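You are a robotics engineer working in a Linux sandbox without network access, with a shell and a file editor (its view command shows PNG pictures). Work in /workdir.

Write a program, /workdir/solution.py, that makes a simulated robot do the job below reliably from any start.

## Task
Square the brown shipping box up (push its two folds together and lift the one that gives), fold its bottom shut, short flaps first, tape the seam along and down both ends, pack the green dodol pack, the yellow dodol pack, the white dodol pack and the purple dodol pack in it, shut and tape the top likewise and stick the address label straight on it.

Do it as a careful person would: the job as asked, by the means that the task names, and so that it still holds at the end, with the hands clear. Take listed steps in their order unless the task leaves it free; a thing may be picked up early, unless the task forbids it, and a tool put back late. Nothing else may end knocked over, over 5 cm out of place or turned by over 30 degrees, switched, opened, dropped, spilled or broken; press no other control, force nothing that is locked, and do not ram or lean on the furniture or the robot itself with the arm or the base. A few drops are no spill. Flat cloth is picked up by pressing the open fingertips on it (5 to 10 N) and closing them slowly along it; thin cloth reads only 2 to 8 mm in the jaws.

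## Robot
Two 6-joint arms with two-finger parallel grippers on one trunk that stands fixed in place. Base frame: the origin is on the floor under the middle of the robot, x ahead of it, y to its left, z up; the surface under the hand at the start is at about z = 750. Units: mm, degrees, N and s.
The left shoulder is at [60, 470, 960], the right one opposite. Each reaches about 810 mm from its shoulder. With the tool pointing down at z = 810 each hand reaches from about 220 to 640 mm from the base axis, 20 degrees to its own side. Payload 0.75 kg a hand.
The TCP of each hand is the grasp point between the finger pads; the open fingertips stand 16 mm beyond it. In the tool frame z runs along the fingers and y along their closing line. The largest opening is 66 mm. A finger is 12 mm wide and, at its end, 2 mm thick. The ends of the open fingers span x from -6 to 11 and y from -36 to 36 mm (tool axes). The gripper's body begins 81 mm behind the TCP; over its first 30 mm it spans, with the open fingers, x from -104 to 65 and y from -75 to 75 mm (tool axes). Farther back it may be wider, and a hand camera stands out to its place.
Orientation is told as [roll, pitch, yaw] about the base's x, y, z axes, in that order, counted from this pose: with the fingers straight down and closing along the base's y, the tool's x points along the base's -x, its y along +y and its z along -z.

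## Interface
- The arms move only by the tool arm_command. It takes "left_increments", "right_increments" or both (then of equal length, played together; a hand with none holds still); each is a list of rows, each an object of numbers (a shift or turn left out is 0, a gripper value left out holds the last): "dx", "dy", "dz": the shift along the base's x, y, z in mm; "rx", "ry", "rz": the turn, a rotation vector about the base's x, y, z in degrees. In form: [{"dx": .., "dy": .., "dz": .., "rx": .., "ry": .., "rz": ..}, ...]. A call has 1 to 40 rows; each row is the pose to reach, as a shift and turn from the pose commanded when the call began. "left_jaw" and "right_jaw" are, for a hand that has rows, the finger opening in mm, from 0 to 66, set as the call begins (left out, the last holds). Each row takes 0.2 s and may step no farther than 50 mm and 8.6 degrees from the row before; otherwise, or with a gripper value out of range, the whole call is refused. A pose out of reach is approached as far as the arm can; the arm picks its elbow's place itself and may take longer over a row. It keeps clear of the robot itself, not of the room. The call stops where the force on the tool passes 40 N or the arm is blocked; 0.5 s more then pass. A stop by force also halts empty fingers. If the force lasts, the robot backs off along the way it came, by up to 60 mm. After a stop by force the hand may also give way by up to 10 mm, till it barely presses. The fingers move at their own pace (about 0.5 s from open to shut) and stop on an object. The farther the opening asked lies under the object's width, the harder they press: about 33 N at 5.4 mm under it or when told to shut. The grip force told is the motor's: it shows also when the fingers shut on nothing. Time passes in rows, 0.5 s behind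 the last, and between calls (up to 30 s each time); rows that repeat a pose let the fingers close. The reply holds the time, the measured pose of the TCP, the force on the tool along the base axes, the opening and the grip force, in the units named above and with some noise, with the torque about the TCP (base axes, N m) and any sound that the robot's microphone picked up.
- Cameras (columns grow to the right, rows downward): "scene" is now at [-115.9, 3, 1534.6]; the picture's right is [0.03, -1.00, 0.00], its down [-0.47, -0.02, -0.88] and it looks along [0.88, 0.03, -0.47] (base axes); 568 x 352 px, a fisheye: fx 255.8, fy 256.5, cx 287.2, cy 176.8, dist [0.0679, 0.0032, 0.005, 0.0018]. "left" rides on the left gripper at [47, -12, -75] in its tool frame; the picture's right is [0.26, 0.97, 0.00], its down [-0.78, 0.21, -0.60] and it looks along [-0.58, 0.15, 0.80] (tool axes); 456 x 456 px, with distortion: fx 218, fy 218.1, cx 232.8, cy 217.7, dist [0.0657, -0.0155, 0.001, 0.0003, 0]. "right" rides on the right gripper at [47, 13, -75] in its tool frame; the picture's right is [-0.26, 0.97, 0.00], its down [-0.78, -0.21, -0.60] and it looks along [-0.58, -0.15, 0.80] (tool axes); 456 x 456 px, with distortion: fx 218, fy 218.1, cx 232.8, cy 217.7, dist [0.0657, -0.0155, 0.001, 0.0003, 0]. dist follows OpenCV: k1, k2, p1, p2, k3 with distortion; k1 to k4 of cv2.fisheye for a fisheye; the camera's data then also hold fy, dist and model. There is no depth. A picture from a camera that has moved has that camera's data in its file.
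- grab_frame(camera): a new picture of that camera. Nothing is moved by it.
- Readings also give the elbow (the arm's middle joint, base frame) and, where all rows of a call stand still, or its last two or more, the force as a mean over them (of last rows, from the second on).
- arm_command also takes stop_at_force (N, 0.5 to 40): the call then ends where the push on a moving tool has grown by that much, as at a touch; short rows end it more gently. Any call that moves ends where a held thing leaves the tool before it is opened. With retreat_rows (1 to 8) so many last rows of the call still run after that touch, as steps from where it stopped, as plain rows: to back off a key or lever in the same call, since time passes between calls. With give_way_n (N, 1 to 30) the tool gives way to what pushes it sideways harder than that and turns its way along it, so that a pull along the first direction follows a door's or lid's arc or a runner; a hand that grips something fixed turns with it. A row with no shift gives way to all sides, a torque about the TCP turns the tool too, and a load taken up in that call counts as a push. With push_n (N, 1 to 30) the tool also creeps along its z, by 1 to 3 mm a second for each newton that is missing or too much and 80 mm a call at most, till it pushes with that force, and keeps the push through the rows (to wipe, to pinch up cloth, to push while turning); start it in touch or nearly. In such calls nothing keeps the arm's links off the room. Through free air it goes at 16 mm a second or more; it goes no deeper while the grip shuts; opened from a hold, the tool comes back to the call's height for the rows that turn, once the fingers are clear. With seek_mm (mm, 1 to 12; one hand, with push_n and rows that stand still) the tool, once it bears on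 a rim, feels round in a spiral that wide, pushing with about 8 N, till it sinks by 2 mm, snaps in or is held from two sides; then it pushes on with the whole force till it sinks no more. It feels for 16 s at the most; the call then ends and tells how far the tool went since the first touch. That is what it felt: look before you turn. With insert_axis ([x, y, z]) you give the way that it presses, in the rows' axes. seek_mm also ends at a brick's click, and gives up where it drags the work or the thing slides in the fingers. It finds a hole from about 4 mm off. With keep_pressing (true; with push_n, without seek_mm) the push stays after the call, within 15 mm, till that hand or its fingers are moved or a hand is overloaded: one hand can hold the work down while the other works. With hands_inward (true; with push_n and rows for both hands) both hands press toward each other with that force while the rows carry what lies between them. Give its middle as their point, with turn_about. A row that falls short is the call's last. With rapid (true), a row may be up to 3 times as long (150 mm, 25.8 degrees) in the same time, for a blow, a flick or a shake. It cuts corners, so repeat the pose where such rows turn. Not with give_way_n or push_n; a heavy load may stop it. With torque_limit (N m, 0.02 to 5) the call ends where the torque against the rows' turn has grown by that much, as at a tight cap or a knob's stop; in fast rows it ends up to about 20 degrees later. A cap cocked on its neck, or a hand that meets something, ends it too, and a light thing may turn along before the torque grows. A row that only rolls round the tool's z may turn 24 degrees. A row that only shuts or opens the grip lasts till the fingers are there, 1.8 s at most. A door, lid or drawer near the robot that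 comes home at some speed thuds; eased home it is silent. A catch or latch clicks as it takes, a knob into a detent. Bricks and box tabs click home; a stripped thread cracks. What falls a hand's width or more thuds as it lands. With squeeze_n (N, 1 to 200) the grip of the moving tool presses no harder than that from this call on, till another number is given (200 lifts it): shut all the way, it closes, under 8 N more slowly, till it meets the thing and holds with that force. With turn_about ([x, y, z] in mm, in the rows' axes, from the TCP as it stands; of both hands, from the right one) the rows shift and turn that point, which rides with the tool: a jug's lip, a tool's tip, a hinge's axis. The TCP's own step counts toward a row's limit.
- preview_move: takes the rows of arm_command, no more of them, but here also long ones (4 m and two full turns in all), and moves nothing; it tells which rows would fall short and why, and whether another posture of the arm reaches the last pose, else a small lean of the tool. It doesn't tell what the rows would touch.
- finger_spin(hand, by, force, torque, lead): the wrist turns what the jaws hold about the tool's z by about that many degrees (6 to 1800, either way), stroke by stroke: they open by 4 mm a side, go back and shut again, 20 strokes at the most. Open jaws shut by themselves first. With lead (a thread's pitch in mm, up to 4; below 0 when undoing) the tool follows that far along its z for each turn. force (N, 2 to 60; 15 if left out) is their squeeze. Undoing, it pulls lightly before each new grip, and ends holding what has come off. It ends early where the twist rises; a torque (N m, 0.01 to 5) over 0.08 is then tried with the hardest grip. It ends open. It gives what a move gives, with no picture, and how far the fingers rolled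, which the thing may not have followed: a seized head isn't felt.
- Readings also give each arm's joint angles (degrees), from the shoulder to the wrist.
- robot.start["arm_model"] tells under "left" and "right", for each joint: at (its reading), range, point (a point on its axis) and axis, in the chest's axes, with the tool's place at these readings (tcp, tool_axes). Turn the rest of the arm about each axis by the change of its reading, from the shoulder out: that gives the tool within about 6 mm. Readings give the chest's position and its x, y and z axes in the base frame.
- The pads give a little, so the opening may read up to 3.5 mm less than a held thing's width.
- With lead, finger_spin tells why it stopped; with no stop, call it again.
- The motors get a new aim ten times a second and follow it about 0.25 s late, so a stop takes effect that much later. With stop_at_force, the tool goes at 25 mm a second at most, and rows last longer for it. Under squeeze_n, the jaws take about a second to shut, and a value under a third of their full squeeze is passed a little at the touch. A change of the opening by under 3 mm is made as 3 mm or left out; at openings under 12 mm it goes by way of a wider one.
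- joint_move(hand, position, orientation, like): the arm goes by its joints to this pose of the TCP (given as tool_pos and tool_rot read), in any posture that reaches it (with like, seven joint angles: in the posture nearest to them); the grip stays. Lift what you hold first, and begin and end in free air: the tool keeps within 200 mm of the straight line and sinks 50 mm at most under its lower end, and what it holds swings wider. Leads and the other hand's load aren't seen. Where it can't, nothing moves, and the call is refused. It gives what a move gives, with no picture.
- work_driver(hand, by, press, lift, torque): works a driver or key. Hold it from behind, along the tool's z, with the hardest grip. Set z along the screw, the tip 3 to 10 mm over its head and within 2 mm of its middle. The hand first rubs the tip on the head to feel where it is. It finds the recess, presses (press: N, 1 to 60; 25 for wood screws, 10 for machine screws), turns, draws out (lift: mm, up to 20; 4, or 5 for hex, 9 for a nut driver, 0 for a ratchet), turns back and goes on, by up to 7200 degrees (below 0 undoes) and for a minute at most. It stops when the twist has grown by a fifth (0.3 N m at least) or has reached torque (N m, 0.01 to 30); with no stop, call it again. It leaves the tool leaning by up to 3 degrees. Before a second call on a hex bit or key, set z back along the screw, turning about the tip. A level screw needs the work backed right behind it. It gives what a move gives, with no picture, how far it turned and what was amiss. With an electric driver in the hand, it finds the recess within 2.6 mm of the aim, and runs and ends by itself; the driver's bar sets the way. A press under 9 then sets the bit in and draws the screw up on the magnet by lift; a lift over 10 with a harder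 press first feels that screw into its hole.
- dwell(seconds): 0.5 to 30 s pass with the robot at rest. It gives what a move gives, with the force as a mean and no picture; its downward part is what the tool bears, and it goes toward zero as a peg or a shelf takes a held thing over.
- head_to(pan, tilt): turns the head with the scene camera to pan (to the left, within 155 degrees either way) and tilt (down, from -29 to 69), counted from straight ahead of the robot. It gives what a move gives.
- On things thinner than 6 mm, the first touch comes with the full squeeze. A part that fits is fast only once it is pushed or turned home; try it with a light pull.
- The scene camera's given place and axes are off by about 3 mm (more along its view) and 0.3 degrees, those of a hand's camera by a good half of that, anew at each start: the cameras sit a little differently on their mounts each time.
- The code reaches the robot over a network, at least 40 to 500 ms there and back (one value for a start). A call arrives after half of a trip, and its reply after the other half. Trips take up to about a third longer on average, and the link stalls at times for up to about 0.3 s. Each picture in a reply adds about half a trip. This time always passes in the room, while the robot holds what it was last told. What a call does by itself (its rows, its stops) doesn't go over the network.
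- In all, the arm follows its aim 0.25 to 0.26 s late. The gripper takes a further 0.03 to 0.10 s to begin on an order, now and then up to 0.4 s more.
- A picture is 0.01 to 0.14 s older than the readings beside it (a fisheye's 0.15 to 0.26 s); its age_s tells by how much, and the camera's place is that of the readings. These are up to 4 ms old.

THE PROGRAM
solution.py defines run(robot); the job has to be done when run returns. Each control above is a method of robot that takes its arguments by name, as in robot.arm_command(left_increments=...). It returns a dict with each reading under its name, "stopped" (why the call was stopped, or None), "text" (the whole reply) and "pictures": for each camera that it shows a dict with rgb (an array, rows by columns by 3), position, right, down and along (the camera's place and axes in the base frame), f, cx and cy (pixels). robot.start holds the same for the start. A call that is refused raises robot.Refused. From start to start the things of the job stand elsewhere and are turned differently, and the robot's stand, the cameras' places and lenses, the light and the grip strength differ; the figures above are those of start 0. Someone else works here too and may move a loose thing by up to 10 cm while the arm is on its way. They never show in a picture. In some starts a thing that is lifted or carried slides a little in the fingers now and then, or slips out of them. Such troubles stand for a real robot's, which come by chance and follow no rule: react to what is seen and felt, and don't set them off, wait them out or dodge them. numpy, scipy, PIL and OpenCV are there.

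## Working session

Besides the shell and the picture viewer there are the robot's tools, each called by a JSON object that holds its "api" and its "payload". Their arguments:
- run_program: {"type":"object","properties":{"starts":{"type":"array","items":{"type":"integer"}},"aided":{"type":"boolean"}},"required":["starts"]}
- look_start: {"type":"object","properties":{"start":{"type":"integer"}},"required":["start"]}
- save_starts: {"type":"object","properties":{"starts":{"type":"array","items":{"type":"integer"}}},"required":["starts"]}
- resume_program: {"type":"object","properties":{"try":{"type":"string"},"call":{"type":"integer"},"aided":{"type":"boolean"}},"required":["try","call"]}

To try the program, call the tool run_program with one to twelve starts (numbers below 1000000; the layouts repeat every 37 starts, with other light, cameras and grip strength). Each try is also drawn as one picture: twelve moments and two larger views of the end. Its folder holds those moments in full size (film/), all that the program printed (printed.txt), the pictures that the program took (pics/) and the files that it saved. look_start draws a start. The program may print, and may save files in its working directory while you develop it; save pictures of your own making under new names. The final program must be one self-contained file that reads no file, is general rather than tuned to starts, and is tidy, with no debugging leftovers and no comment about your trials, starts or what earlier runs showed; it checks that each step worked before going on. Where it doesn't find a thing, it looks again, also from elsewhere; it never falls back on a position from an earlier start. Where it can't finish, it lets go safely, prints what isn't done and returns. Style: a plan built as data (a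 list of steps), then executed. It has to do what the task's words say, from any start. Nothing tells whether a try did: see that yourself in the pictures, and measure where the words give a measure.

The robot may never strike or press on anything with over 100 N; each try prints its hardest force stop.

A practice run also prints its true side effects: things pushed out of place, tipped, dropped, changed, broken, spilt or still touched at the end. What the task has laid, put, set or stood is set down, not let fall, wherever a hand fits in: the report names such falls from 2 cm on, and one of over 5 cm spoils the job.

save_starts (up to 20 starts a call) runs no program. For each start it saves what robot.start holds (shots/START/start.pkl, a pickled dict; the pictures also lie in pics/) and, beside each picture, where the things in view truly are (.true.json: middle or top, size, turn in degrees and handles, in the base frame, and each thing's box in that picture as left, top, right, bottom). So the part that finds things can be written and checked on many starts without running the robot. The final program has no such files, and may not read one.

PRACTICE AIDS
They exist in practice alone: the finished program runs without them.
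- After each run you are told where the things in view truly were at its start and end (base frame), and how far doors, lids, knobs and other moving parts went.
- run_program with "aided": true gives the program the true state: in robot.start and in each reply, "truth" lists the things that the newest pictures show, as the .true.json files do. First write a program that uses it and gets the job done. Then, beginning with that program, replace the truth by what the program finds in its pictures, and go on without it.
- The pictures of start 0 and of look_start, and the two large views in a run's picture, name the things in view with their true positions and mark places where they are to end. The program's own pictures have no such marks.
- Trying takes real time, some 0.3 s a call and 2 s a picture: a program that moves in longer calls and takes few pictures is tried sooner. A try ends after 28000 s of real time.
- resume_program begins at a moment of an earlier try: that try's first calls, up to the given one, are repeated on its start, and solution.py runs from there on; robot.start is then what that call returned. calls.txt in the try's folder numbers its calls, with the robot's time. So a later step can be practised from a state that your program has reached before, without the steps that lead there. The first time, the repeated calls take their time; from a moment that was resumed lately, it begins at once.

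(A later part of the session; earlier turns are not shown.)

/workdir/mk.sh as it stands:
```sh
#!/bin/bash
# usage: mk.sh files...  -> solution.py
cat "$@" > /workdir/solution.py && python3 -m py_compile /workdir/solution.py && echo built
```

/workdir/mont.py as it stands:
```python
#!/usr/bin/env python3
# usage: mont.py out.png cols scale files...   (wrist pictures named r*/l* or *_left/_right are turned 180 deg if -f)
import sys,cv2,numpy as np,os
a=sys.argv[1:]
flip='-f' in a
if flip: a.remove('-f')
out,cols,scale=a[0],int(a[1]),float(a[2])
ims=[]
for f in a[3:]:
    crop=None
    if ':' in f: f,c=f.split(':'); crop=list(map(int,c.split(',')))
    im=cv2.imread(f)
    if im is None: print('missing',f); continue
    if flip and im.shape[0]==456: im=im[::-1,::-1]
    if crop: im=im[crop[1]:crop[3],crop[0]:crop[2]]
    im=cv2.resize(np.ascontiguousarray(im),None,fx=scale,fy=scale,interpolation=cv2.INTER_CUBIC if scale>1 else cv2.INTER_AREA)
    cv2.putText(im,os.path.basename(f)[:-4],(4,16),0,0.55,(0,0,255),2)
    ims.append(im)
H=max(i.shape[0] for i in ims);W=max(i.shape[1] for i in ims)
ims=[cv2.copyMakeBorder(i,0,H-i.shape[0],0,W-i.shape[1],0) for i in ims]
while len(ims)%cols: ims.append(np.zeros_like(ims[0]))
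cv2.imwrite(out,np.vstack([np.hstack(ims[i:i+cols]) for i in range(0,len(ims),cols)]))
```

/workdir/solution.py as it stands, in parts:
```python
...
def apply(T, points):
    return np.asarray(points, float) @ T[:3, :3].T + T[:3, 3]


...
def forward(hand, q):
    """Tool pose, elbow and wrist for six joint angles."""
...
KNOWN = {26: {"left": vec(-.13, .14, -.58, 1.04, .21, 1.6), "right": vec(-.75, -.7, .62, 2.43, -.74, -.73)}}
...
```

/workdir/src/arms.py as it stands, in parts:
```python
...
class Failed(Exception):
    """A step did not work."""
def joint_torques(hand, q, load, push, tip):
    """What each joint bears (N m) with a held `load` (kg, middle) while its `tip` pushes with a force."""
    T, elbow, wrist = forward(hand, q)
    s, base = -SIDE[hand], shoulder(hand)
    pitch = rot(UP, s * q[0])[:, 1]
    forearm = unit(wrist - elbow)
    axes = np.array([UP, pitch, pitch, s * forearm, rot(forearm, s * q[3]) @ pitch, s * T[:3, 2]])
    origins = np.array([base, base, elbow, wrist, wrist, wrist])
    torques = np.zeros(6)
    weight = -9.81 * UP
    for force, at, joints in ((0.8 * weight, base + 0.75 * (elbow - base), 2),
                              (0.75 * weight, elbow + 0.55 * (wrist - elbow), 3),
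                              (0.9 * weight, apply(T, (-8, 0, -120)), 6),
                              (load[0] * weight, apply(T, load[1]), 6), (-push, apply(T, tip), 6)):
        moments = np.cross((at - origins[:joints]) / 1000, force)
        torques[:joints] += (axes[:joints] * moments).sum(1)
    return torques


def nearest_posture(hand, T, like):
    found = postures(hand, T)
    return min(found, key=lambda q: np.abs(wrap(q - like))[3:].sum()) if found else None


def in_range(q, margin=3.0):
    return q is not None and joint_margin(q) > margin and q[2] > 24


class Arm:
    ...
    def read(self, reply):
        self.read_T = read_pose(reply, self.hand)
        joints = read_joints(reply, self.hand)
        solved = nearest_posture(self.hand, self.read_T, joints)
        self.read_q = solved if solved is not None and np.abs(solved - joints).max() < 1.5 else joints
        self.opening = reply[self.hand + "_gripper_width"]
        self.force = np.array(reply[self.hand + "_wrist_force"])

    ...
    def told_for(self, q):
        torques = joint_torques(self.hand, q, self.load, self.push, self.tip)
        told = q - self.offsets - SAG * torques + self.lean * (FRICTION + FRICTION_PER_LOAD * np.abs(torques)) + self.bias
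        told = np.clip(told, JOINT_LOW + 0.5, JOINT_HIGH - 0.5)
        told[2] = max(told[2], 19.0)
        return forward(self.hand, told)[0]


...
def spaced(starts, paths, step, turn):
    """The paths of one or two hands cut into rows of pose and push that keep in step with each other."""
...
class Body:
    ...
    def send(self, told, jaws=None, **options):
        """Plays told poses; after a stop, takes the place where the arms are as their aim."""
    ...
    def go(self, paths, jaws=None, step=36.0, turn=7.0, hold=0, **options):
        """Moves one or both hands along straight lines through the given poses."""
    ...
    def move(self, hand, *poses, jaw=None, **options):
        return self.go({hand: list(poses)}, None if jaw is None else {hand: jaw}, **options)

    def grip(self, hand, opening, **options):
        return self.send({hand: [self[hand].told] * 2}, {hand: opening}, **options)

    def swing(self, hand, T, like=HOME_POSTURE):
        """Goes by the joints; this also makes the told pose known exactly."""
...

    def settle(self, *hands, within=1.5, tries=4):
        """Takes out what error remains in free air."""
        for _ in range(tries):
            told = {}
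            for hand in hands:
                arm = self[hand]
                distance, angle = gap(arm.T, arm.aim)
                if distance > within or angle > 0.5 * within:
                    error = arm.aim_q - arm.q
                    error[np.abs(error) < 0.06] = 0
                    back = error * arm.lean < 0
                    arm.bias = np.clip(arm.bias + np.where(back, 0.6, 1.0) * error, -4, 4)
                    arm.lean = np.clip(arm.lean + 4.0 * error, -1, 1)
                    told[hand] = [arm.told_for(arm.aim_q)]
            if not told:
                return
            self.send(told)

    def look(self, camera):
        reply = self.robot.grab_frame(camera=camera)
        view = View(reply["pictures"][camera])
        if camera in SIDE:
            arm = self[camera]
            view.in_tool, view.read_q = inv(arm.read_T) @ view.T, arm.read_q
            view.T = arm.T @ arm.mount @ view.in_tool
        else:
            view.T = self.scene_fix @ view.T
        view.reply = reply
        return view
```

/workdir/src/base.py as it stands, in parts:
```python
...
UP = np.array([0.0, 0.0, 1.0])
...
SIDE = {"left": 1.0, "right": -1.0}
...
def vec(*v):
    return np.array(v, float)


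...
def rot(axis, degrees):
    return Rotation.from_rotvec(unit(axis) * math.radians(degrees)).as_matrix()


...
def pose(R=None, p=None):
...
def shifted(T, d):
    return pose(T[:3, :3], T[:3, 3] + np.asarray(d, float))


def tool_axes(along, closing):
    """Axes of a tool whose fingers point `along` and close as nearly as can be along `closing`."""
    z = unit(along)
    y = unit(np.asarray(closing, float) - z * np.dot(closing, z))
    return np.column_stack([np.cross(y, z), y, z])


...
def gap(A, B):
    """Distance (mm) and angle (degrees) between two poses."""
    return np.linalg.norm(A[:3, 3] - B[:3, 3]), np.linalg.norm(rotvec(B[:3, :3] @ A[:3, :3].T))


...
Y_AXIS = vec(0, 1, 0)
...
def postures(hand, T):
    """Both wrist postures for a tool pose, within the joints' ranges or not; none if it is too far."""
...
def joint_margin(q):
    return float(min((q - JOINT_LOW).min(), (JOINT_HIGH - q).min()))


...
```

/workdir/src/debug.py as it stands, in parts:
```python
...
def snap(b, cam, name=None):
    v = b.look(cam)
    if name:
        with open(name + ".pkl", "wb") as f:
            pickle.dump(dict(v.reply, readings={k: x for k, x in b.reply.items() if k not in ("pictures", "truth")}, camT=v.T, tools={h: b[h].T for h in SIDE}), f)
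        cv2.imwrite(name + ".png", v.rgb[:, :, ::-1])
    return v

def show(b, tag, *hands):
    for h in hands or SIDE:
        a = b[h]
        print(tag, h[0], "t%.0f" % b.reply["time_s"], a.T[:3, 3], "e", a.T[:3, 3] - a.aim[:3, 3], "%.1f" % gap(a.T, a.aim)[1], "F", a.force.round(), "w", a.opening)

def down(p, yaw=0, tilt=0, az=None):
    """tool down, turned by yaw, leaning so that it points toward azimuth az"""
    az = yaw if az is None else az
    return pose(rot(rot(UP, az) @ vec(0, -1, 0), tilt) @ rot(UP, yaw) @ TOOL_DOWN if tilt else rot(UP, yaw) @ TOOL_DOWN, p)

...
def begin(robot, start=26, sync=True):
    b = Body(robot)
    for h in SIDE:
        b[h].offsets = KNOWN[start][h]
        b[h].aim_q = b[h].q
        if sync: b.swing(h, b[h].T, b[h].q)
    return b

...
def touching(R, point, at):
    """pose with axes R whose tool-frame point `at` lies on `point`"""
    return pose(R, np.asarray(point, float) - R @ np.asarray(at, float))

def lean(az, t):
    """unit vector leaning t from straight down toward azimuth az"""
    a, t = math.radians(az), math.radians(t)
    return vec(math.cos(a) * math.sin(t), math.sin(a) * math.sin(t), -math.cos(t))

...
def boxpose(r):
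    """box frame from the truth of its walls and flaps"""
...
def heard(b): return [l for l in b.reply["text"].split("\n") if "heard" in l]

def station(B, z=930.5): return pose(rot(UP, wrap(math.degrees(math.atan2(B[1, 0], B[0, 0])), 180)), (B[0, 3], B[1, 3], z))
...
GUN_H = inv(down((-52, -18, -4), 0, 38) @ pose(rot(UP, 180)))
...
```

View /workdir/v/a.png

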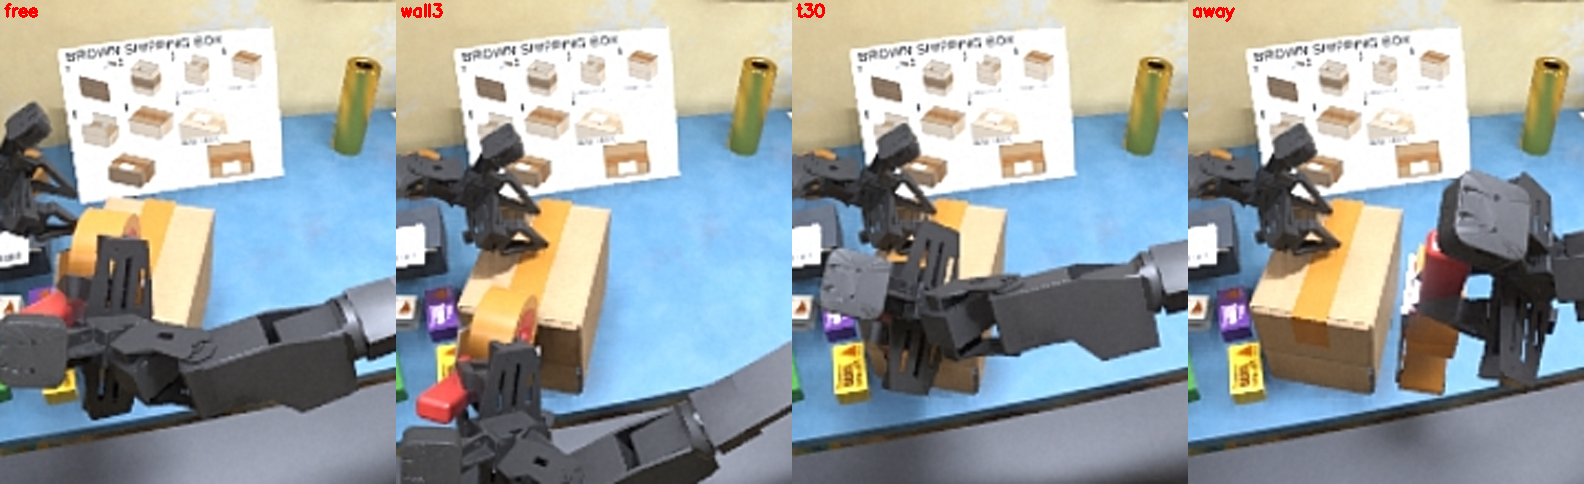

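```bash
cd /workdir
cat >> src/debug.py <<'EOF'

def route(b, hand, *options, quiet=False):
    """the best of several paths, and the posture to begin it in"""
    best = None
    for k, path in enumerate(options):
        poses = [T for T, _ in spaced({0: path[0]}, {0: path}, 30, 6)[0]]
        for q in postures(hand, poses[0]):
            qs = [q]
            for T in poses:
                n = nearest_posture(hand, T, qs[-1])
                if not in_range(n, 2) or np.abs(n - qs[-1]).max() > 35: break
                qs.append(n)
            else:
                score = min(min(joint_margin(q) for q in qs), 25) - 0.03 * np.abs(qs[0] - b[hand].q)[3:].sum()
                if best is None or score > best[0]: best = (score, k, qs)
    if best is None: raise Failed("no path for " + hand)
    if not quiet: print(hand, "option", best[1], "score %.0f" % best[0], best[2][0], best[2][-1], "min|q5| %.0f" % min(abs(q[4]) for q in best[2]))
    return options[best[1]], best[2][0]

def gun_back(b, G=pose(rot(UP, 10), (459, -498, 779)), turn=238):
    R = b["right"]
    grasp = G @ down((-58, -18, 0), 180)
    def held(p, yaw, at): M = rot(UP, yaw) @ rot(Y_AXIS, p) @ GUN_H[:3, :3].T; return pose(M, at)
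    path = [shifted(grasp, (0, 0, 70)), grasp] + [shifted(grasp, G[:3, :3] @ vec(193 * (1 - math.cos(a)), 0, 193 * math.sin(a))) for a in (0.25, 0.5, 0.75)] + [held(38, 10 + turn * t, (450, -500 + 80 * t, 1000 + 50 * t)) for t in np.linspace(0, 1, 6)] + [held(85, 10 + turn, (500, -330, 1100))]
    b.move("right", shifted(R.aim, (60, -120, 0)), *path[:4:-1], step=25)
    b.move("right", path[4], path[3], step=10)
    R.load = (0.25, vec(50, 0, 45))
    b.move("right", path[2], path[1], step=10)
    R.load, R.tip = (0, vec(0, 0, 0)), vec(0, 0, 16)
    b.move("right", path[1], hold=2)
    b.grip("right", 46); b.move("right", path[0], shifted(path[0], (0, 0, 130)), jaw=46)
EOF
cat > exp/e29.py <<'EOF'

def run(robot):
    b = begin(robot, sync=False)
    R, L = b["right"], b["left"]
    R.load = (0.4, vec(50, 0, 45))
    b.swing("right", R.T, R.q)
    b.swing("left", shifted(L.T, (0, 0, 8)), L.q)
    b.move("left", shifted(L.aim, (0, 130, 80)))
    gun_back(b)
    S = station(boxpose(snap(b, "scene", "s0").reply))
    def palm(h, z, pitch, roll, off=0, f=0):
        s = SIDE[h]
        along = lean(-90 * s, 90 - pitch)
        M = rot(along, -s * roll) @ tool_axes(along, (-s, 0, 0))
        at = (3.5, 0, 16)
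        return S @ touching(M, (0, s * (83.5 + off + 7.5 * math.sin(math.radians(pitch))), z - 930.5), at), S[:3, 1] * -s * f
    F = 8
    def path(h, way):
        return [palm(h, 960, 25, 0, 50), palm(h, 865, 25, 0, 10), palm(h, 865, 25, 0), palm(h, 865, 25, 0, 0, F), palm(h, 900, 20, 0, 0, F), palm(h, 1000, 0, 0, 0, F)] + [palm(h, 1000, 0, way * a, 0, F) for a in (45, 90, 135, 180)] + [palm(h, 850, 30, way * 180, 0, F), palm(h, 813, 35, way * 180, 0, F), palm(h, 813, 35, way * 180), palm(h, 820, 35, way * 180, 25), palm(h, 960, 35, way * 180, 50)]
    for way in (1, -1):
        try: plans = {h: route(b, h, path(h, way)) for h in SIDE}; good = plans
        except Failed as e: print(way, e)
    print("camera up", good["left"][0][0][0][2, 0], good["right"][0][0][0][2, 0])
    P = {h: good[h][0] for h in SIDE}
    for h in SIDE:
        b[h].tip = vec(3.5, 0, 16); b.swing(h, P[h][0], good[h][1])
    def step(tag, i, j, **kw):
        b.go({h: P[h][i:j] for h in SIDE}, **kw); show(b, tag); r = snap(b, "scene", tag).reply
        print(heard(b)); boxpose(r)
    b.go({h: P[h][1:2] for h in SIDE}, {h: 66 for h in SIDE}); b.settle(*SIDE)
    step("grip", 2, 4, step=4)
    step("lift", 4, 6, step=10, turn=3)
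    step("half", 6, 8, turn=5)
    step("over", 8, 10, turn=5)
    step("low", 10, 11, step=10, turn=3)
    step("down", 11, 12, step=5, turn=3)
    step("free", 12, 15, step=15)
EOF
./mk.sh src/base.py src/cam.py src/boxmodel.py src/arms.py src/debug.py exp/e29.py; python3 dry.py runs/035_start26/away.pkl 2>&1 | grep -v "^box\|^\[" | cut -c1-200 | tail -30
```

```text
built
left option 0 score 9 [  24.9   39.1   71.8 -113.   -79.7 -108.3] [  27.2   36.7   68.3 -123.4  -78.    79.9] min|q5| 65
right option 0 score -1 [  27.5   -6.3  142.5  -69.8  -38.  -134.3] [ 30.6  -9.4 136.  -97.8 -29.5  76. ] min|q5| 29
left option 0 score 13 [24.9 39.1 71.8 67.  79.7 71.7] [  27.2   36.7   68.3   56.6   78.  -100.1] min|q5| 65
right option 0 score 8 [ 27.5  -6.3 142.5 110.2  38.   45.7] [  30.6   -9.4  136.    82.2   29.5 -104. ] min|q5| 29
camera up 0.9063077870366499 0.9063077870366499
dry ok, t 749.1000000000001
```

{"api": "resume_program", "payload": {"try": "035_start26", "call": 225, "aided": true}}

```text
start 26: the program ran to its end; ended at 765 s after 34 calls; force stops 1, the hardest at 40 N; side effects: none; picture: runs/036_start26/film.png
truly, at the start (base frame, mm): brown shipping box middle [440.0, -97.0, 752.0], turned -90.0 degrees; green dodol pack middle [346.0, 207.0, 768.0], turned -170.0 degrees; brown shipping box inside top [398.0, -97.0, 833.0], turned -90.0 degrees; yellow dodol pack middle [330.0, 98.0, 768.0], turned 0.0 degrees; white dodol pack middle [467.0, 196.0, 768.0], turned -100.0 degrees; purple dodol pack middle [448.0, 98.0, 768.0], turned 6.0 degrees; address label middle [563.0, 158.0, 825.0], turned -90.0 degrees; brown shipping box left bottom flap middle [355.0, -67.0, 758.0], turned to 0.0 degrees (shut 90.0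, open 0.0); brown shipping box front bottom flap middle [351.0, -97.0, 752.0], turned to 0.0 degrees (shut 90.0, open 0.0); brown shipping box left wall middle [440.0, -67.0, 758.0], turned to 2.0 degrees (shut 90.0, open 0.0); brown shipping box back bottom flap middle [351.0, -257.0, 761.0], turned to 0.0 degrees (shut 90.0, open 0.0); brown shipping box back wall middle [440.0, -257.0, 761.0], turned to 178.0 degrees (shut 90.0, open 0.0); brown shipping box left top flap middle [525.0, -67.0, 758.0], turned to 0.0 degrees (shut 90.0, open 0.0); brown shipping box front top flap middle [529.0, -97.0, 752.0], turned to 0.0 degrees (shut 90.0, open 0.0); brown shipping box back top flap middle [529.0, -257.0, 761.0], turned to 0.0 degrees (shut 90.0, open 0.0); label feeder middle [601.0, 158.0, 787.0], turned -90.0 degrees
truly, at the end (base frame, mm): brown shipping box middle [430.0, 20.0, 879.0], turned 157.0 degrees; green dodol pack middle [346.0, 207.0, 768.0], turned -170.0 degrees; brown shipping box inside top [399.0, -56.0, 921.0], turned 157.0 degrees; yellow dodol pack middle [330.0, 98.0, 768.0], turned 0.0 degrees; white dodol pack middle [480.0, 212.0, 768.0], turned -98.0 degrees; purple dodol pack middle [447.0, 102.0, 768.0], turned 2.0 degrees; address label middle [563.0, 158.0, 825.0], turned -90.0 degrees; brown shipping box front bottom flap middle [414.0, -18.0, 927.0], turned to 90.5 degrees (shut 90.0, open 0.0); brown shipping box back wall middle [367.0, -131.0, 879.0], turned to 89.9 degrees (shut 90.0, open 0.0); brown shipping box back bottom flap middle [383.0, -94.0, 927.0], turned to 90.6 degrees (shut 90.0, open 0.0); brown shipping box right bottom flap middle [333.0, -28.0, 920.0], turned to 94.4 degrees (shut 90.0, open 0.0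); brown shipping box right wall middle [296.0, -13.0, 879.0], turned to 90.1 degrees (shut 90.0, open 0.0); brown shipping box back top flap middle [368.0, -131.0, 790.0], turned to 0.9 degrees (shut 90.0, open 0.0); brown shipping box left wall middle [502.0, -99.0, 879.0], turned to 90.1 degrees (shut 90.0, open 0.0); brown shipping box right top flap middle [296.0, -12.0, 794.0], turned to 0.0 degrees (shut 90.0, open 0.0); label feeder middle [601.0, 158.0, 787.0], turned -90.0 degrees
truly, parts that move: brown shipping box left bottom flap turns from 90 (shut) to 0 (open) degrees: 0 at the start, 0 to 0 on the way, 0 at the end; brown shipping box front bottom flap turns from 90 (shut) to 0 (open) degrees: 0 at the start, 0 to 90.5 on the way, 90.5 at the end; brown shipping box left wall turns from 90 (shut) to 0 (open) degrees: 2 at the start, 2 to 90.1 on the way, 90.1 at the end; brown shipping box back bottom flap turns from 90 (shut) to 0 (open) degrees: 0 at the start, 0 to 90.6 on the way, 90.6 at the end; brown shipping box back wall turns from 90 (shut) to 0 (open) degrees: 178 at the start, 89.9 to 178 on the way, 89.9 at the end; brown shipping box left top flap turns from 90 (shut) to 0 (open) degrees: 0 at the start, 0 to 0 on the way, 0 at the end; brown shipping box front top flap turns from 90 (shut) to 0 (open) degrees: 0 at the start, 0 to 0 on the way, 0 at the end; brown shipping box back top flap turns from 90 (shut) to 0 (open) degrees: 0 at the start, 0 to 1.1 on the way, 0.9 at the end
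box at [398.  -54.5 879. ] x [0.92, -0.39, -0.0] z [-0.0, -0.0, -1.0] n 7 err 0.2
left option 0 score 9 [  24.9   39.1   71.8 -113.   -79.7 -108.4] [  27.2   36.7   68.3 -123.4  -78.    79.9] min|q5| 65
right option 0 score -1 [  27.5   -6.3  142.5  -69.8  -38.  -134.3] [ 30.6  -9.4 136.  -97.8 -29.5  76. ] min|q5| 29
left option 0 score 13 [24.9 39.1 71.8 67.  79.7 71.6] [  27.2   36.7   68.3   56.6   78.  -100.1] min|q5| 65
right option 0 score 8 [ 27.5  -6.3 142.5 110.2  38.   45.7] [  30.6   -9.4  136.    82.2   29.5 -104. ] min|q5| 29
camera up 0.9063077870366502 0.9063077870366502
stopped: stopped in row 1 (left hand): the force on the tool passed its limit at 40 N (the readings are from after the stop); the commanded pose is now the measured one
grip l t738 [449.   54.9 842.3] e [ 11.   14.8 -26.3] 1.3 F [-2. -1.  6.] w 66.0
grip r t738 [ 353.8 -142.1  869.5] e [-4.1  6.9  0.9] 0.8 F [-5. -5.  1.] w 65.7
[]
box at [401.2 -50.9 879. ] x [0.93, -0.37, -0.0] z [-0.0, 0.0, -1.0] n 8 err 0.5
lift l t742 [458.4  57.7 962.3] e [ 21.6  20.6 -34.2] 3.0 F [ 2. -2. -4.] w 66.0
lift r t742 [ 351.5 -142.7  995.1] e [-7.7  3.5 -1.4] 1.2 F [ 4.  2. -5.] w 65.7
[]
box at [402. -49. 879.] x [0.93, -0.37, -0.0] z [-0.0, 0.0, -1.0] n 8 err 0.1
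half l t747 [462.1  56.  971.5] e [ 22.2  20.3 -28.5] 3.0 F [-9.  4. -2.] w 66.0
half r t747 [ 356.1 -141.8 1002.3] e [-6.3  5.7  2.3] 1.4 F [-2. -1. -8.] w 65.7
[]
box at [402. -49. 879.] x [0.93, -0.37, -0.0] z [-0.0, 0.0, -1.0] n 8 err 0.1
over l t753 [459.2  57.8 971.1] e [ 22.4  20.7 -32.4] 2.8 F [14. -6. -5.] w 66.0
over r t753 [ 354.2 -139.7 1007.6] e [-5.   6.5  4.1] 1.4 F [ 5.  5. -3.] w 65.7
[]
box at [402. -49. 879.] x [0.93, -0.37, -0.0] z [-0.0, 0.0, -1.0] n 8 err 0.1
low l t757 [451.6  59.4 829.4] e [ 14.9  22.4 -31.6] 1.3 F [-12.   8.   4.] w 66.0
low r t757 [ 354.4 -137.6  865.2] e [-4.9  8.5  4.2] 1.5 F [-7. -5.  3.] w 65.7
[]
box at [402. -49. 879.] x [0.93, -0.37, -0.0] z [-0.0, 0.0, -1.0] n 8 err 0.1
down l t760 [450.1  59.1 794.4] e [ 13.6  22.6 -30.7] 1.3 F [-9.  6.  6.] w 66.0
down r t760 [ 355.3 -136.7  829.8] e [-4.1  8.9  4.8] 1.5 F [-6. -6.  4.] w 65.7
[]
box at [402. -49. 879.] x [0.93, -0.37, -0.0] z [-0.0, 0.0, -1.0] n 8 err 0.1
free l t765 [446.7  76.  940.5] e [ -9.3  -6.6 -31.6] 3.7 F [ 0. -0. -4.] w 66.0
free r t765 [ 340.6 -193.2  972.4] e [ 0.7 -1.6  0.3] 0.5 F [-0.  1. -7.] w 65.7
[]
box at [398.7 -55.5 879. ] x [0.92, -0.39, 0.0] z [0.0, -0.0, -1.0] n 8 err 0.7
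```

```bash
cd /workdir/runs/036_start26; tail -36 calls.txt | head -24; python3 ../../mont.py /workdir/v/a.png 3 2 s0.png:130,20,400,260 grip.png:130,20,400,260 lift.png:130,20,400,260
```

```text
224 689.5 s arm_command
225 689.9 s grab_frame
226 691.2 s joint_move
227 692.4 s joint_move
228 694.3 s arm_command
229 703.2 s arm_command
230 708.3 s arm_command
231 712.1 s arm_command
232 715.1 s arm_command
233 716.6 s arm_command
234 718.1 s arm_command
235 720.4 s arm_command
236 720.7 s grab_frame
237 723.8 s joint_move
238 727.1 s joint_move
239 728.5 s arm_command
240 729.6 s arm_command
241 730.6 s arm_command
242 731.8 s arm_command
243 733.1 s arm_command
244 734.2 s joint_move
245 735.3 s joint_move
246 737.6 s arm_command
247 738.0 s grab_frame
```

View /workdir/v/a.png

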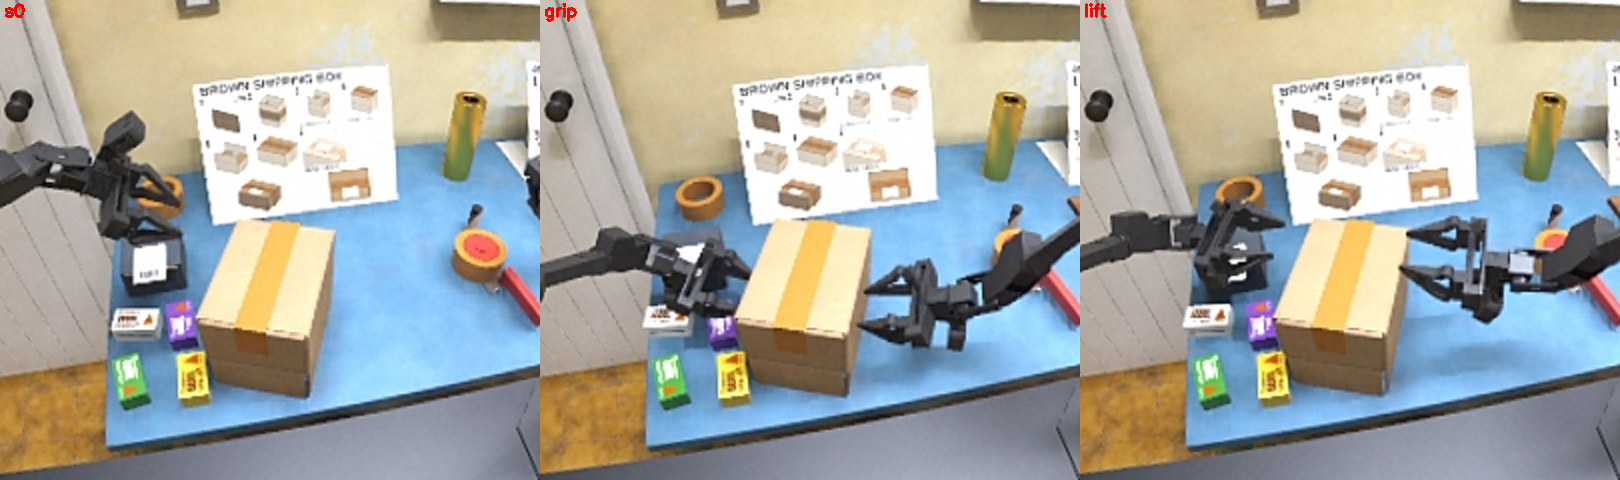

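```bash
cd /workdir; cat > /tmp/q.py <<'EOF'
import pickle,numpy as np,runpy
S=runpy.run_path('solution.py'); globals().update(S)
L=pickle.load(open('runs/036_start26/log.pkl','rb'))
for h,name,t,tq,rq,f,tq2,lean,load in L:
    if 722<t<743 and h=='left':
        T=forward(h,rq+KNOWN[26][h])[0]
        print(h[0],name[:5],t,(tq-rq).round(1),T[:3,3],f,'bracket',apply(T,(-104,0,-90)),apply(T,(-104,0,-140)),forward(h,rq)[2])
EOF
python3 /tmp/q.py; ls runs/036_start26/film; python3 mont.py v/a.png 2 2.5 runs/036_start26/film/*0[5-8]*:130,60,400,260
```

```text
l joint 723.8 [-0.1 -0.4 -0.5  0.8  0.1 -0. ] [458.3  86.1 966.2] [-13.9, 5.2, -0.1] bracket [507.6 201.5 910. ] [525.3 243.2 931.1] [ 527.4  252.2 1049.1]
l joint 727.1 [-0.1 -0.5 -0.4  0.6  0.1  0. ] [458.8  85.9 966.4] [-10.6, 4.4, 0.0] bracket [508.  201.3 910. ] [525.6 243.1 931. ] [ 527.6  252.3 1049. ]
l arm_c 728.5 [ 0.5  0.5 -0.1  0.8 -0.4 -1.2] [444.7  50.9 877.9] [-9.7, 9.7, 11.9] bracket [492.8 166.8 821.5] [510.1 208.7 842.6] [511.9 218.1 960.8]
l arm_c 729.6 [ 0.8  1.4  0.   0.8 -0.3 -2.5] [446.1  50.1 877.6] [-13.4, 13.4, 21.3] bracket [493.2 166.4 821.2] [510.2 208.4 842.3] [512.2 217.7 960.5]
l arm_c 730.6 [ 1.1  2.2  0.6  0.8 -0.1 -3.6] [446.2  50.2 877.3] [0.7, 9.1, 30.0] bracket [493.4 166.4 820.9] [510.5 208.4 842. ] [512.2 217.9 960.2]
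l arm_c 731.8 [ 1.4  3.1  0.6  0.5  0.3 -4.4] [446.4  50.2 877.3] [-1.4, 9.8, 33.5] bracket [493.4 166.4 820.7] [510.2 208.5 841.7] [511.8 218.3 959.8]
l joint 734.2 [ 0.1 -0.4 -0.1  0.4  0.3 -0.2] [432.4  45.7 855. ] [-4.5, 1.5, 2.5] bracket [488.2 158.4 799.3] [507.3 199.4 820.7] [506.5 209.4 938.9]
l joint 735.3 [ 0.1 -0.4 -0.1  0.4  0.3 -0.1] [432.1  45.7 854.5] [-0.9, 0.3, 2.7] bracket [488.2 158.3 798.8] [507.3 199.3 820.2] [506.5 209.3 938.4]
l arm_c 737.6 [-0.7  0.1 -0.6 -0.2  0.1  0.3] [449.   54.9 842.3] [-1.9, -1.0, 6.4] bracket [496.2 170.6 784.8] [513.  212.9 805.5] [514.2 223.7 923.7]
l arm_c 741.9 [-0.1 -2.7 -0.7  0.5  0.4  0.4] [458.4  57.7 962.3] [2.5, -2.0, -4.4] bracket [489.8 142.3 858.6] [506.9 189.3 858.7] [524.7 245.1 961.5]
00_632s.png
01_667s.png
02_690s.png
03_721s.png
04_738s.png
05_742s.png
06_748s.png
07_753s.png
08_758s.png
09_761s.png
10_765s.png
11_765s.png
missing runs/036_start26/film/*0[5-8]*[ WARN:0@0.006] global loadsave.cpp:275 findDecoder imread_('runs/036_start26/film/*0[5-8]*'): can't open/read file: check file path/integrity
Traceback (most recent call last):
  File "/workdir/mont.py", line 19, in <module>
    H=max(i.shape[0] for i in ims);W=max(i.shape[1] for i in ims)
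ValueError: max() iterable argument is empty
```

```bash
cd /workdir
python3 - <<'EOF'
s=open('src/arms.py').read()
old=s[s.index("    def settle("):s.index("    def look(")]
new='''    def settle(self, *hands, within=1.5, tries=3):
        """Takes out what error remains in free air; what is left at the end is not kept as a bias."""
        before = {hand: self[hand].bias for hand in hands}
        for _ in range(tries):
            told = {}
            for hand in hands:
                arm = self[hand]
                distance, angle = gap(arm.T, arm.aim)
                if distance > within or angle > 0.5 * within:
                    error = np.clip(arm.aim_q - arm.q, -0.7, 0.7)
                    error[np.abs(error) < 0.06] = 0
                    back = error * arm.lean < 0
                    arm.bias = np.clip(arm.bias + np.where(back, 0.6, 1.0) * error, -1.5, 1.5)
                    arm.lean = np.clip(arm.lean + 4.0 * error, -1, 1)
                    told[hand] = [arm.told_for(arm.aim_q)]
            if not told:
                break
            self.send(told)
        for hand in hands:
            if gap(self[hand].T, self[hand].aim)[0] > 6:
                self[hand].bias = before[hand]
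                raise Failed(f"something blocks the {hand} hand")

'''
s=s.replace(old,new); open('src/arms.py','w').write(s)
s=open('exp/e29.py').read()
a=s.index("    R.load = (0.4"); e=s.index("    S = station")
s=s[:a]+"    for h in SIDE: b.swing(h, b[h].T, b[h].q)\n"+s[e:]
old=s[s.index("        return [palm(h, 960"):s.index("    for way in")]
s=s.replace(old,"        return [palm(h, 960, 45, 0, 50), palm(h, 853, 45, 0, 10), palm(h, 853, 45, 0), palm(h, 853, 45, 0, 0, F), palm(h, 900, 40, 0, 0, F), palm(h, 1000, 0, 0, 0, F)] + [palm(h, 1000, 0, way * a, 0, F) for a in (45, 90, 135, 180)] + [palm(h, 870, 42, way * 180, 0, F), palm(h, 825, 45, way * 180, 0, F), palm(h, 825, 45, way * 180), palm(h, 835, 45, way * 180, 25), palm(h, 960, 45, way * 180, 50)]\n")
open('exp/e30.py','w').write(s)
EOF
./mk.sh src/base.py src/cam.py src/boxmodel.py src/arms.py src/debug.py exp/e30.py; python3 dry.py runs/036_start26/s0.pkl 2>&1 | grep -v "^box\|^\[" | cut -c1-200 | tail -30
```

```text
built
left option 0 score 10 [  29.3   35.9   65.2 -134.   -77.7  -93.5] [  29.8   35.8   64.4 -134.1  -78.    87.6] min|q5| 63
right option 0 score 1 [  33.    -9.5  130.7 -127.2  -29.8  -74.4] [  33.5   -9.3  129.4 -128.9  -30.1  108. ] min|q5| 20
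left option 0 score 17 [29.3 35.9 65.2 46.  77.7 86.5] [ 29.8  35.8  64.4  45.9  78.  -92.4] min|q5| 63
right option 0 score 12 [ 33.   -9.5 130.7  52.8  29.8 105.6] [ 33.5  -9.3 129.4  51.1  30.1 -72. ] min|q5| 20
camera up 0.7071067811865476 0.7071067811865476
dry ok, t 755.2
```

{"api": "resume_program", "payload": {"try": "036_start26", "call": 236, "aided": true}}

```text
start 26: the program ran to its end; ended at 765 s after 23 calls; force stops 0; side effects: none; picture: runs/037_start26/film.png
truly, at the start (base frame, mm): brown shipping box middle [440.0, -97.0, 752.0], turned -90.0 degrees; green dodol pack middle [346.0, 207.0, 768.0], turned -170.0 degrees; brown shipping box inside top [398.0, -97.0, 833.0], turned -90.0 degrees; yellow dodol pack middle [330.0, 98.0, 768.0], turned 0.0 degrees; white dodol pack middle [467.0, 196.0, 768.0], turned -100.0 degrees; purple dodol pack middle [448.0, 98.0, 768.0], turned 6.0 degrees; address label middle [563.0, 158.0, 825.0], turned -90.0 degrees; brown shipping box left bottom flap middle [355.0, -67.0, 758.0], turned to 0.0 degrees (shut 90.0, open 0.0); brown shipping box front bottom flap middle [351.0, -97.0, 752.0], turned to 0.0 degrees (shut 90.0, open 0.0); brown shipping box left wall middle [440.0, -67.0, 758.0], turned to 2.0 degrees (shut 90.0, open 0.0); brown shipping box back bottom flap middle [351.0, -257.0, 761.0], turned to 0.0 degrees (shut 90.0, open 0.0); brown shipping box back wall middle [440.0, -257.0, 761.0], turned to 178.0 degrees (shut 90.0, open 0.0); brown shipping box left top flap middle [525.0, -67.0, 758.0], turned to 0.0 degrees (shut 90.0, open 0.0); brown shipping box front top flap middle [529.0, -97.0, 752.0], turned to 0.0 degrees (shut 90.0, open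 0.0); brown shipping box back top flap middle [529.0, -257.0, 761.0], turned to 0.0 degrees (shut 90.0, open 0.0); label feeder middle [601.0, 158.0, 787.0], turned -90.0 degrees
truly, at the end (base frame, mm): brown shipping box middle [432.0, 28.0, 879.0], turned 158.0 degrees; green dodol pack middle [346.0, 207.0, 768.0], turned -170.0 degrees; brown shipping box inside top [401.0, -48.0, 921.0], turned 158.0 degrees; yellow dodol pack middle [330.0, 98.0, 768.0], turned 0.0 degrees; white dodol pack middle [467.0, 196.0, 768.0], turned -100.0 degrees; purple dodol pack middle [449.0, 111.0, 768.0], turned 2.0 degrees; address label middle [563.0, 158.0, 825.0], turned -90.0 degrees; brown shipping box front bottom flap middle [417.0, -10.0, 927.0], turned to 90.5 degrees (shut 90.0, open 0.0); brown shipping box back wall middle [371.0, -124.0, 879.0], turned to 89.9 degrees (shut 90.0, open 0.0); brown shipping box back bottom flap middle [386.0, -86.0, 927.0], turned to 90.6 degrees (shut 90.0, open 0.0); brown shipping box right bottom flap middle [335.0, -21.0, 920.0], turned to 94.4 degrees (shut 90.0, open 0.0); brown shipping box back top flap middle [371.0, -123.0, 790.0], turned to 0.9 degrees (shut 90.0, open 0.0); brown shipping box left wall middle [505.0, -90.0, 879.0], turned to 90.1 degrees (shut 90.0, open 0.0); brown shipping box right wall middle [298.0, -6.0, 879.0], turned to 90.1 degrees (shut 90.0, open 0.0); label feeder middle [601.0, 158.0, 787.0], turned -90.0 degrees; brown shipping box left top flap middle [505.0, -90.0, 794.0], turned to -0.0 degrees (shut 90.0, open 0.0)
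truly, parts that move: brown shipping box left bottom flap turns from 90 (shut) to 0 (open) degrees: 0 at the start, 0 to 0 on the way, 0 at the end; brown shipping box front bottom flap turns from 90 (shut) to 0 (open) degrees: 0 at the start, 0 to 90.5 on the way, 90.5 at the end; brown shipping box left wall turns from 90 (shut) to 0 (open) degrees: 2 at the start, 2 to 90.1 on the way, 90.1 at the end; brown shipping box back bottom flap turns from 90 (shut) to 0 (open) degrees: 0 at the start, 0 to 90.6 on the way, 90.6 at the end; brown shipping box back wall turns from 90 (shut) to 0 (open) degrees: 178 at the start, 89.9 to 178 on the way, 89.9 at the end; brown shipping box left top flap turns from 90 (shut) to 0 (open) degrees: 0 at the start, 0 to 0 on the way, -0 at the end; brown shipping box front top flap turns from 90 (shut) to 0 (open) degrees: 0 at the start, 0 to 0 on the way, 0 at the end; brown shipping box back top flap turns from 90 (shut) to 0 (open) degrees: 0 at the start, 0 to 0.9 on the way, 0.9 at the end
box at [398.  -54.5 879. ] x [0.92, -0.39, -0.0] z [-0.0, -0.0, -1.0] n 8 err 0.2
left option 0 score 10 [  29.3   35.9   65.2 -134.   -77.7  -93.5] [  29.8   35.8   64.4 -134.1  -77.9   87.6] min|q5| 63
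right option 0 score 1 [  32.9   -9.5  130.7 -127.2  -29.9  -74.4] [  33.5   -9.2  129.4 -128.9  -30.2  107.9] min|q5| 20
left option 0 score 17 [29.3 35.9 65.2 46.  77.7 86.5] [ 29.8  35.8  64.4  45.9  77.9 -92.4] min|q5| 63
right option 0 score 12 [ 32.9  -9.5 130.7  52.8  29.9 105.6] [ 33.5  -9.2 129.4  51.1  30.2 -72.1] min|q5| 20
camera up 0.7071067811865475 0.7071067811865475
grip l t736 [468.7  66.  865.7] e [30.8 26.   3.8] 4.2 F [-8.  5.  1.] w 66.0
grip r t736 [ 353.8 -140.   863.8] e [-4.3  9.   2. ] 0.9 F [-6. -6.  3.] w 65.7
[]
box at [400.5 -49.  879. ] x [0.93, -0.37, 0.0] z [0.0, -0.0, -1.0] n 9 err 0.2
lift l t742 [467.4  68.4 996.8] e [30.6 31.3  0.3] 4.1 F [ 4. -3.  2.] w 66.0
lift r t742 [ 353.3 -142.9  994.6] e [-5.9  3.3 -1.9] 0.8 F [1. 1. 4.] w 65.7
[]
box at [402.  -47.2 879. ] x [0.93, -0.37, 0.0] z [0.0, -0.0, -1.0] n 9 err 0.7
half l t747 [ 471.7   66.2 1004.4] e [31.7 30.5  4.4] 4.0 F [-14.   7.   1.] w 66.0
half r t747 [ 356.  -141.4  994.3] e [-6.4  6.1 -5.7] 1.5 F [-2. -2. -8.] w 65.7
[]
box at [402.  -47.2 879. ] x [0.93, -0.37, 0.0] z [0.0, -0.0, -1.0] n 9 err 0.7
over l t752 [ 467.4   68.5 1007.4] e [30.7 31.4  3.9] 3.9 F [14. -7. -4.] w 66.0
over r t752 [ 353.6 -139.7 1005.6] e [-5.7  6.5  2.1] 1.3 F [ 8.  4. -6.] w 65.7
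[]
box at [402.  -47.2 879. ] x [0.93, -0.37, 0.0] z [0.0, -0.0, -1.0] n 9 err 0.7
low l t757 [468.8  63.3 887.4] e [32.6 27.5  4.1] 4.3 F [-12.   8.   1.] w 66.0
low r t757 [ 354.3 -135.9  886.5] e [-5.5  9.   3.2] 1.3 F [-6. -7.  1.] w 65.7
[]
box at [402.  -47.2 879. ] x [0.93, -0.37, 0.0] z [0.0, -0.0, -1.0] n 9 err 0.7
down l t760 [467.9  62.8 843.3] e [31.9 27.4  4.5] 4.3 F [-1.  2.  3.] w 66.0
down r t760 [ 356.2 -134.2  842.1] e [-3.8 10.2  3.3] 1.4 F [-5. -6.  4.] w 65.7
[]
box at [402.  -47.2 879. ] x [0.93, -0.37, 0.0] z [0.0, -0.0, -1.0] n 9 err 0.7
free l t764 [457.5  84.  976.4] e [2.  2.5 2.6] 0.1 F [-2.  2. -6.] w 66.0
free r t764 [ 341.8 -190.8  974.7] e [ 1.3 -0.3  1. ] 0.5 F [-1.  1. -7.] w 65.7
[]
box at [401.5 -48.  879. ] x [0.93, -0.37, 0.0] z [0.0, -0.0, -1.0] n 9 err 0.2
```

```bash
cd /workdir; sed -i 's/axes = np.array(\[UP, pitch, pitch, s \* forearm/axes = np.array([s * UP, pitch, pitch, s * forearm/' src/arms.py; grep -n "axes = np.array" src/arms.py; sed -i 's/    F = 8/    F = 7/' exp/e30.py
sed -i 's/print(heard(b)); boxpose(r)/print(heard(b), [nearest_posture(h, b[h].told, b[h].read_q) - b[h].read_q for h in SIDE]); boxpose(r)/' exp/e30.py
./mk.sh src/base.py src/cam.py src/boxmodel.py src/arms.py src/debug.py exp/e30.py; python3 dry.py runs/036_start26/s0.pkl 2>&1 | tail -1
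```

```text
21:    axes = np.array([s * UP, pitch, pitch, s * forearm, rot(forearm, s * q[3]) @ pitch, s * T[:3, 2]])
built
dry ok, t 755.2
```

{"api": "resume_program", "payload": {"try": "036_start26", "call": 236, "aided": true}}

```text
start 26: the program crashed; ended at 734 s after 9 calls; force stops 0; side effects: none; picture: runs/038_start26/film.png
truly, at the start (base frame, mm): brown shipping box middle [440.0, -97.0, 752.0], turned -90.0 degrees; green dodol pack middle [346.0, 207.0, 768.0], turned -170.0 degrees; brown shipping box inside top [398.0, -97.0, 833.0], turned -90.0 degrees; yellow dodol pack middle [330.0, 98.0, 768.0], turned 0.0 degrees; white dodol pack middle [467.0, 196.0, 768.0], turned -100.0 degrees; purple dodol pack middle [448.0, 98.0, 768.0], turned 6.0 degrees; address label middle [563.0, 158.0, 825.0], turned -90.0 degrees; brown shipping box left bottom flap middle [355.0, -67.0, 758.0], turned to 0.0 degrees (shut 90.0, open 0.0); brown shipping box front bottom flap middle [351.0, -97.0, 752.0], turned to 0.0 degrees (shut 90.0, open 0.0); brown shipping box left wall middle [440.0, -67.0, 758.0], turned to 2.0 degrees (shut 90.0, open 0.0); brown shipping box back bottom flap middle [351.0, -257.0, 761.0], turned to 0.0 degrees (shut 90.0, open 0.0); brown shipping box back wall middle [440.0, -257.0, 761.0], turned to 178.0 degrees (shut 90.0, open 0.0); brown shipping box left top flap middle [525.0, -67.0, 758.0], turned to 0.0 degrees (shut 90.0, open 0.0); brown shipping box front top flap middle [529.0, -97.0, 752.0], turned to 0.0 degrees (shut 90.0, open 0.0); brown shipping box back top flap middle [529.0, -257.0, 761.0], turned to 0.0 degrees (shut 90.0, open 0.0); label feeder middle [601.0, 158.0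, 787.0], turned -90.0 degrees
truly, at the end (base frame, mm): brown shipping box middle [430.0, 21.0, 879.0], turned 157.0 degrees; green dodol pack middle [346.0, 207.0, 768.0], turned -170.0 degrees; brown shipping box inside top [398.0, -54.0, 921.0], turned 157.0 degrees; yellow dodol pack middle [330.0, 98.0, 768.0], turned 0.0 degrees; white dodol pack middle [467.0, 196.0, 768.0], turned -100.0 degrees; purple dodol pack middle [449.0, 111.0, 768.0], turned 2.0 degrees; brown shipping box back wall middle [366.0, -130.0, 879.0], turned to 89.9 degrees (shut 90.0, open 0.0); brown shipping box front top flap middle [430.0, 21.0, 790.0], turned to 0.3 degrees (shut 90.0, open 0.0); brown shipping box back top flap middle [367.0, -129.0, 790.0], turned to 0.9 degrees (shut 90.0, open 0.0); brown shipping box back bottom flap middle [382.0, -92.0, 927.0], turned to 90.6 degrees (shut 90.0, open 0.0); brown shipping box front bottom flap middle [414.0, -16.0, 927.0], turned to 90.5 degrees (shut 90.0, open 0.0); brown shipping box right bottom flap middle [333.0, -26.0, 920.0], turned to 94.4 degrees (shut 90.0, open 0.0); brown shipping box right wall middle [295.0, -11.0, 879.0], turned to 90.1 degrees (shut 90.0, open 0.0); brown shipping box left wall middle [501.0, -98.0, 879.0], turned to 90.1 degrees (shut 90.0, open 0.0); brown shipping box right top flap middle [295.0, -11.0, 794.0], turned to 0.0 degrees (shut 90.0, open 0.0); label feeder middle [601.0, 158.0, 787.0], turned -90.0 degrees
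truly, parts that move: brown shipping box left bottom flap turns from 90 (shut) to 0 (open) degrees: 0 at the start, 0 to 0 on the way, 0 at the end; brown shipping box front bottom flap turns from 90 (shut) to 0 (open) degrees: 0 at the start, 0 to 90.5 on the way, 90.5 at the end; brown shipping box left wall turns from 90 (shut) to 0 (open) degrees: 2 at the start, 2 to 90.1 on the way, 90.1 at the end; brown shipping box back bottom flap turns from 90 (shut) to 0 (open) degrees: 0 at the start, 0 to 90.6 on the way, 90.6 at the end; brown shipping box back wall turns from 90 (shut) to 0 (open) degrees: 178 at the start, 89.9 to 178 on the way, 89.9 at the end; brown shipping box left top flap turns from 90 (shut) to 0 (open) degrees: 0 at the start, 0 to 0 on the way, 0 at the end; brown shipping box front top flap turns from 90 (shut) to 0 (open) degrees: 0 at the start, 0 to 0.3 on the way, 0.3 at the end; brown shipping box back top flap turns from 90 (shut) to 0 (open) degrees: 0 at the start, 0 to 0.9 on the way, 0.9 at the end
box at [398.  -54.5 879. ] x [0.92, -0.39, 0.0] z [0.0, 0.0, -1.0] n 9 err 0.2
left option 0 score 10 [  29.3   35.9   65.2 -134.   -77.7  -93.5] [  29.8   35.8   64.4 -134.1  -77.9   87.6] min|q5| 63
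right option 0 score 1 [  32.9   -9.5  130.7 -127.2  -29.9  -74.4] [  33.5   -9.2  129.4 -128.9  -30.2  107.9] min|q5| 20
left option 0 score 17 [29.3 35.9 65.2 46.  77.7 86.5] [ 29.8  35.8  64.4  45.9  77.9 -92.4] min|q5| 63
right option 0 score 12 [ 32.9  -9.5 130.7  52.8  29.9 105.6] [ 33.5  -9.2 129.4  51.1  30.2 -72.1] min|q5| 20
camera up 0.7071067811865475 0.7071067811865475
Traceback (most recent call last):
  File "solution.py", line 672, in run
    b.go({h: P[h][1:2] for h in SIDE}, {h: 66 for h in SIDE}); b.settle(*SIDE)
                                                               ~~~~~~~~^^^^^^^
  File "solution.py", line 461, in settle
    raise Failed(f"something blocks the {hand} hand")
<run_path>.Failed: something blocks the left hand
```

```bash
cd /workdir; cat > /tmp/q.py <<'EOF'
import pickle,numpy as np,runpy,sys
S=runpy.run_path('solution.py'); globals().update(S)
for run in ('037','038'):
  L=pickle.load(open('runs/%s_start26/log.pkl'%run,'rb'))
  for h,name,t,tq,rq,f,tq2,lean,load in L:
    if 722<t<735 and h=='left':
        T=forward(h,rq+KNOWN[26][h])[0]
        print(run,h[0],name[:5],t,(tq-rq).round(2).tolist(),T[:3,3],f,lean)
EOF
python3 /tmp/q.py; python3 mont.py v/a.png 2 1.5 runs/038_start26/film/11*
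```

```text
037 l joint 723.0 [0.02, -1.37, -0.41, 0.24, -0.04, 0.16] [ 436.6   71.  1036.7] [-2.7, 1.6, -2.5] [0. 0. 0. 0. 0. 0.]
037 l joint 726.8 [-0.08, -0.47, -0.74, 0.22, 0.12, 0.33] [458.5  86.8 969.8] [-14.9, 7.8, -1.6] [-1.  1. -1. -1.  1.  1.]
037 l joint 729.0 [-0.07, -0.44, -0.73, 0.22, 0.18, 0.31] [458.8  86.9 970.2] [-12.2, 6.5, -1.9] [-1.  1. -1. -1.  1.  1.]
037 l arm_c 730.8 [-0.04, -0.32, 0.04, 0.47, 0.02, -0.36] [440.4  47.8 862. ] [3.9, -1.8, 4.1] [ 1.  1.  1.  1. -1. -1.]
037 l arm_c 731.9 [-0.25, -0.39, -0.77, 0.19, 0.65, -0.07] [440.8  48.1 860.3] [-6.5, 2.5, 1.5] [ 0.1  1.   0.   1.   0.3 -1. ]
037 l arm_c 733.0 [-0.28, -0.83, -1.12, 0.13, 0.6, -0.03] [441.6  49.5 861.6] [-10.5, 4.9, 0.0] [-0.4  0.7 -1.  -0.3  1.  -0.1]
037 l arm_c 734.1 [-0.22, -0.81, -1.01, 0.15, 0.6, -0.02] [442.5  49.6 862.4] [-10.0, 6.5, 0.0] [-0.4  0.7 -1.  -0.3  1.  -0.1]
038 l joint 723.0 [0.02, -1.37, -0.41, 0.24, -0.04, 0.16] [ 436.6   71.  1036.7] [-2.7, 1.6, -2.5] [0. 0. 0. 0. 0. 0.]
038 l joint 726.8 [-0.1, -0.37, -0.89, 0.2, 0.26, 0.35] [458.4  86.8 970. ] [-14.9, 7.8, -1.6] [-1.  1. -1. -1.  1.  1.]
038 l joint 729.0 [-0.08, -0.45, -0.71, 0.22, 0.18, 0.29] [458.8  86.8 970.2] [-12.2, 7.1, -2.6] [-1.  1. -1. -1.  1.  1.]
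038 l arm_c 730.8 [-0.01, -0.26, -0.07, 0.45, 0.03, -0.3] [440.3  48.2 862.1] [3.4, -1.4, 3.3] [ 1.  1.  1.  1. -1. -1.]
038 l arm_c 731.9 [-0.28, -0.29, -1.13, 0.22, 0.6, 0.02] [440.2  48.  860.4] [-11.6, 7.6, 2.0] [ 0.2  1.  -0.4  0.7  0.3 -1. ]
038 l arm_c 732.9 [-0.24, -0.42, -0.94, -0.05, 0.52, 0.39] [443.5  48.6 863.6] [-13.7, 8.7, 1.8] [-0.6  1.  -1.  -0.1  1.   0.3]
038 l arm_c 734.1 [-0.07, -1.57, -0.4, 0.02, 0.24, 0.23] [440.2  52.3 854.9] [10.3, -6.4, -1.7] [-0.1  0.3  1.  -0.7 -0.2  0.7]
```

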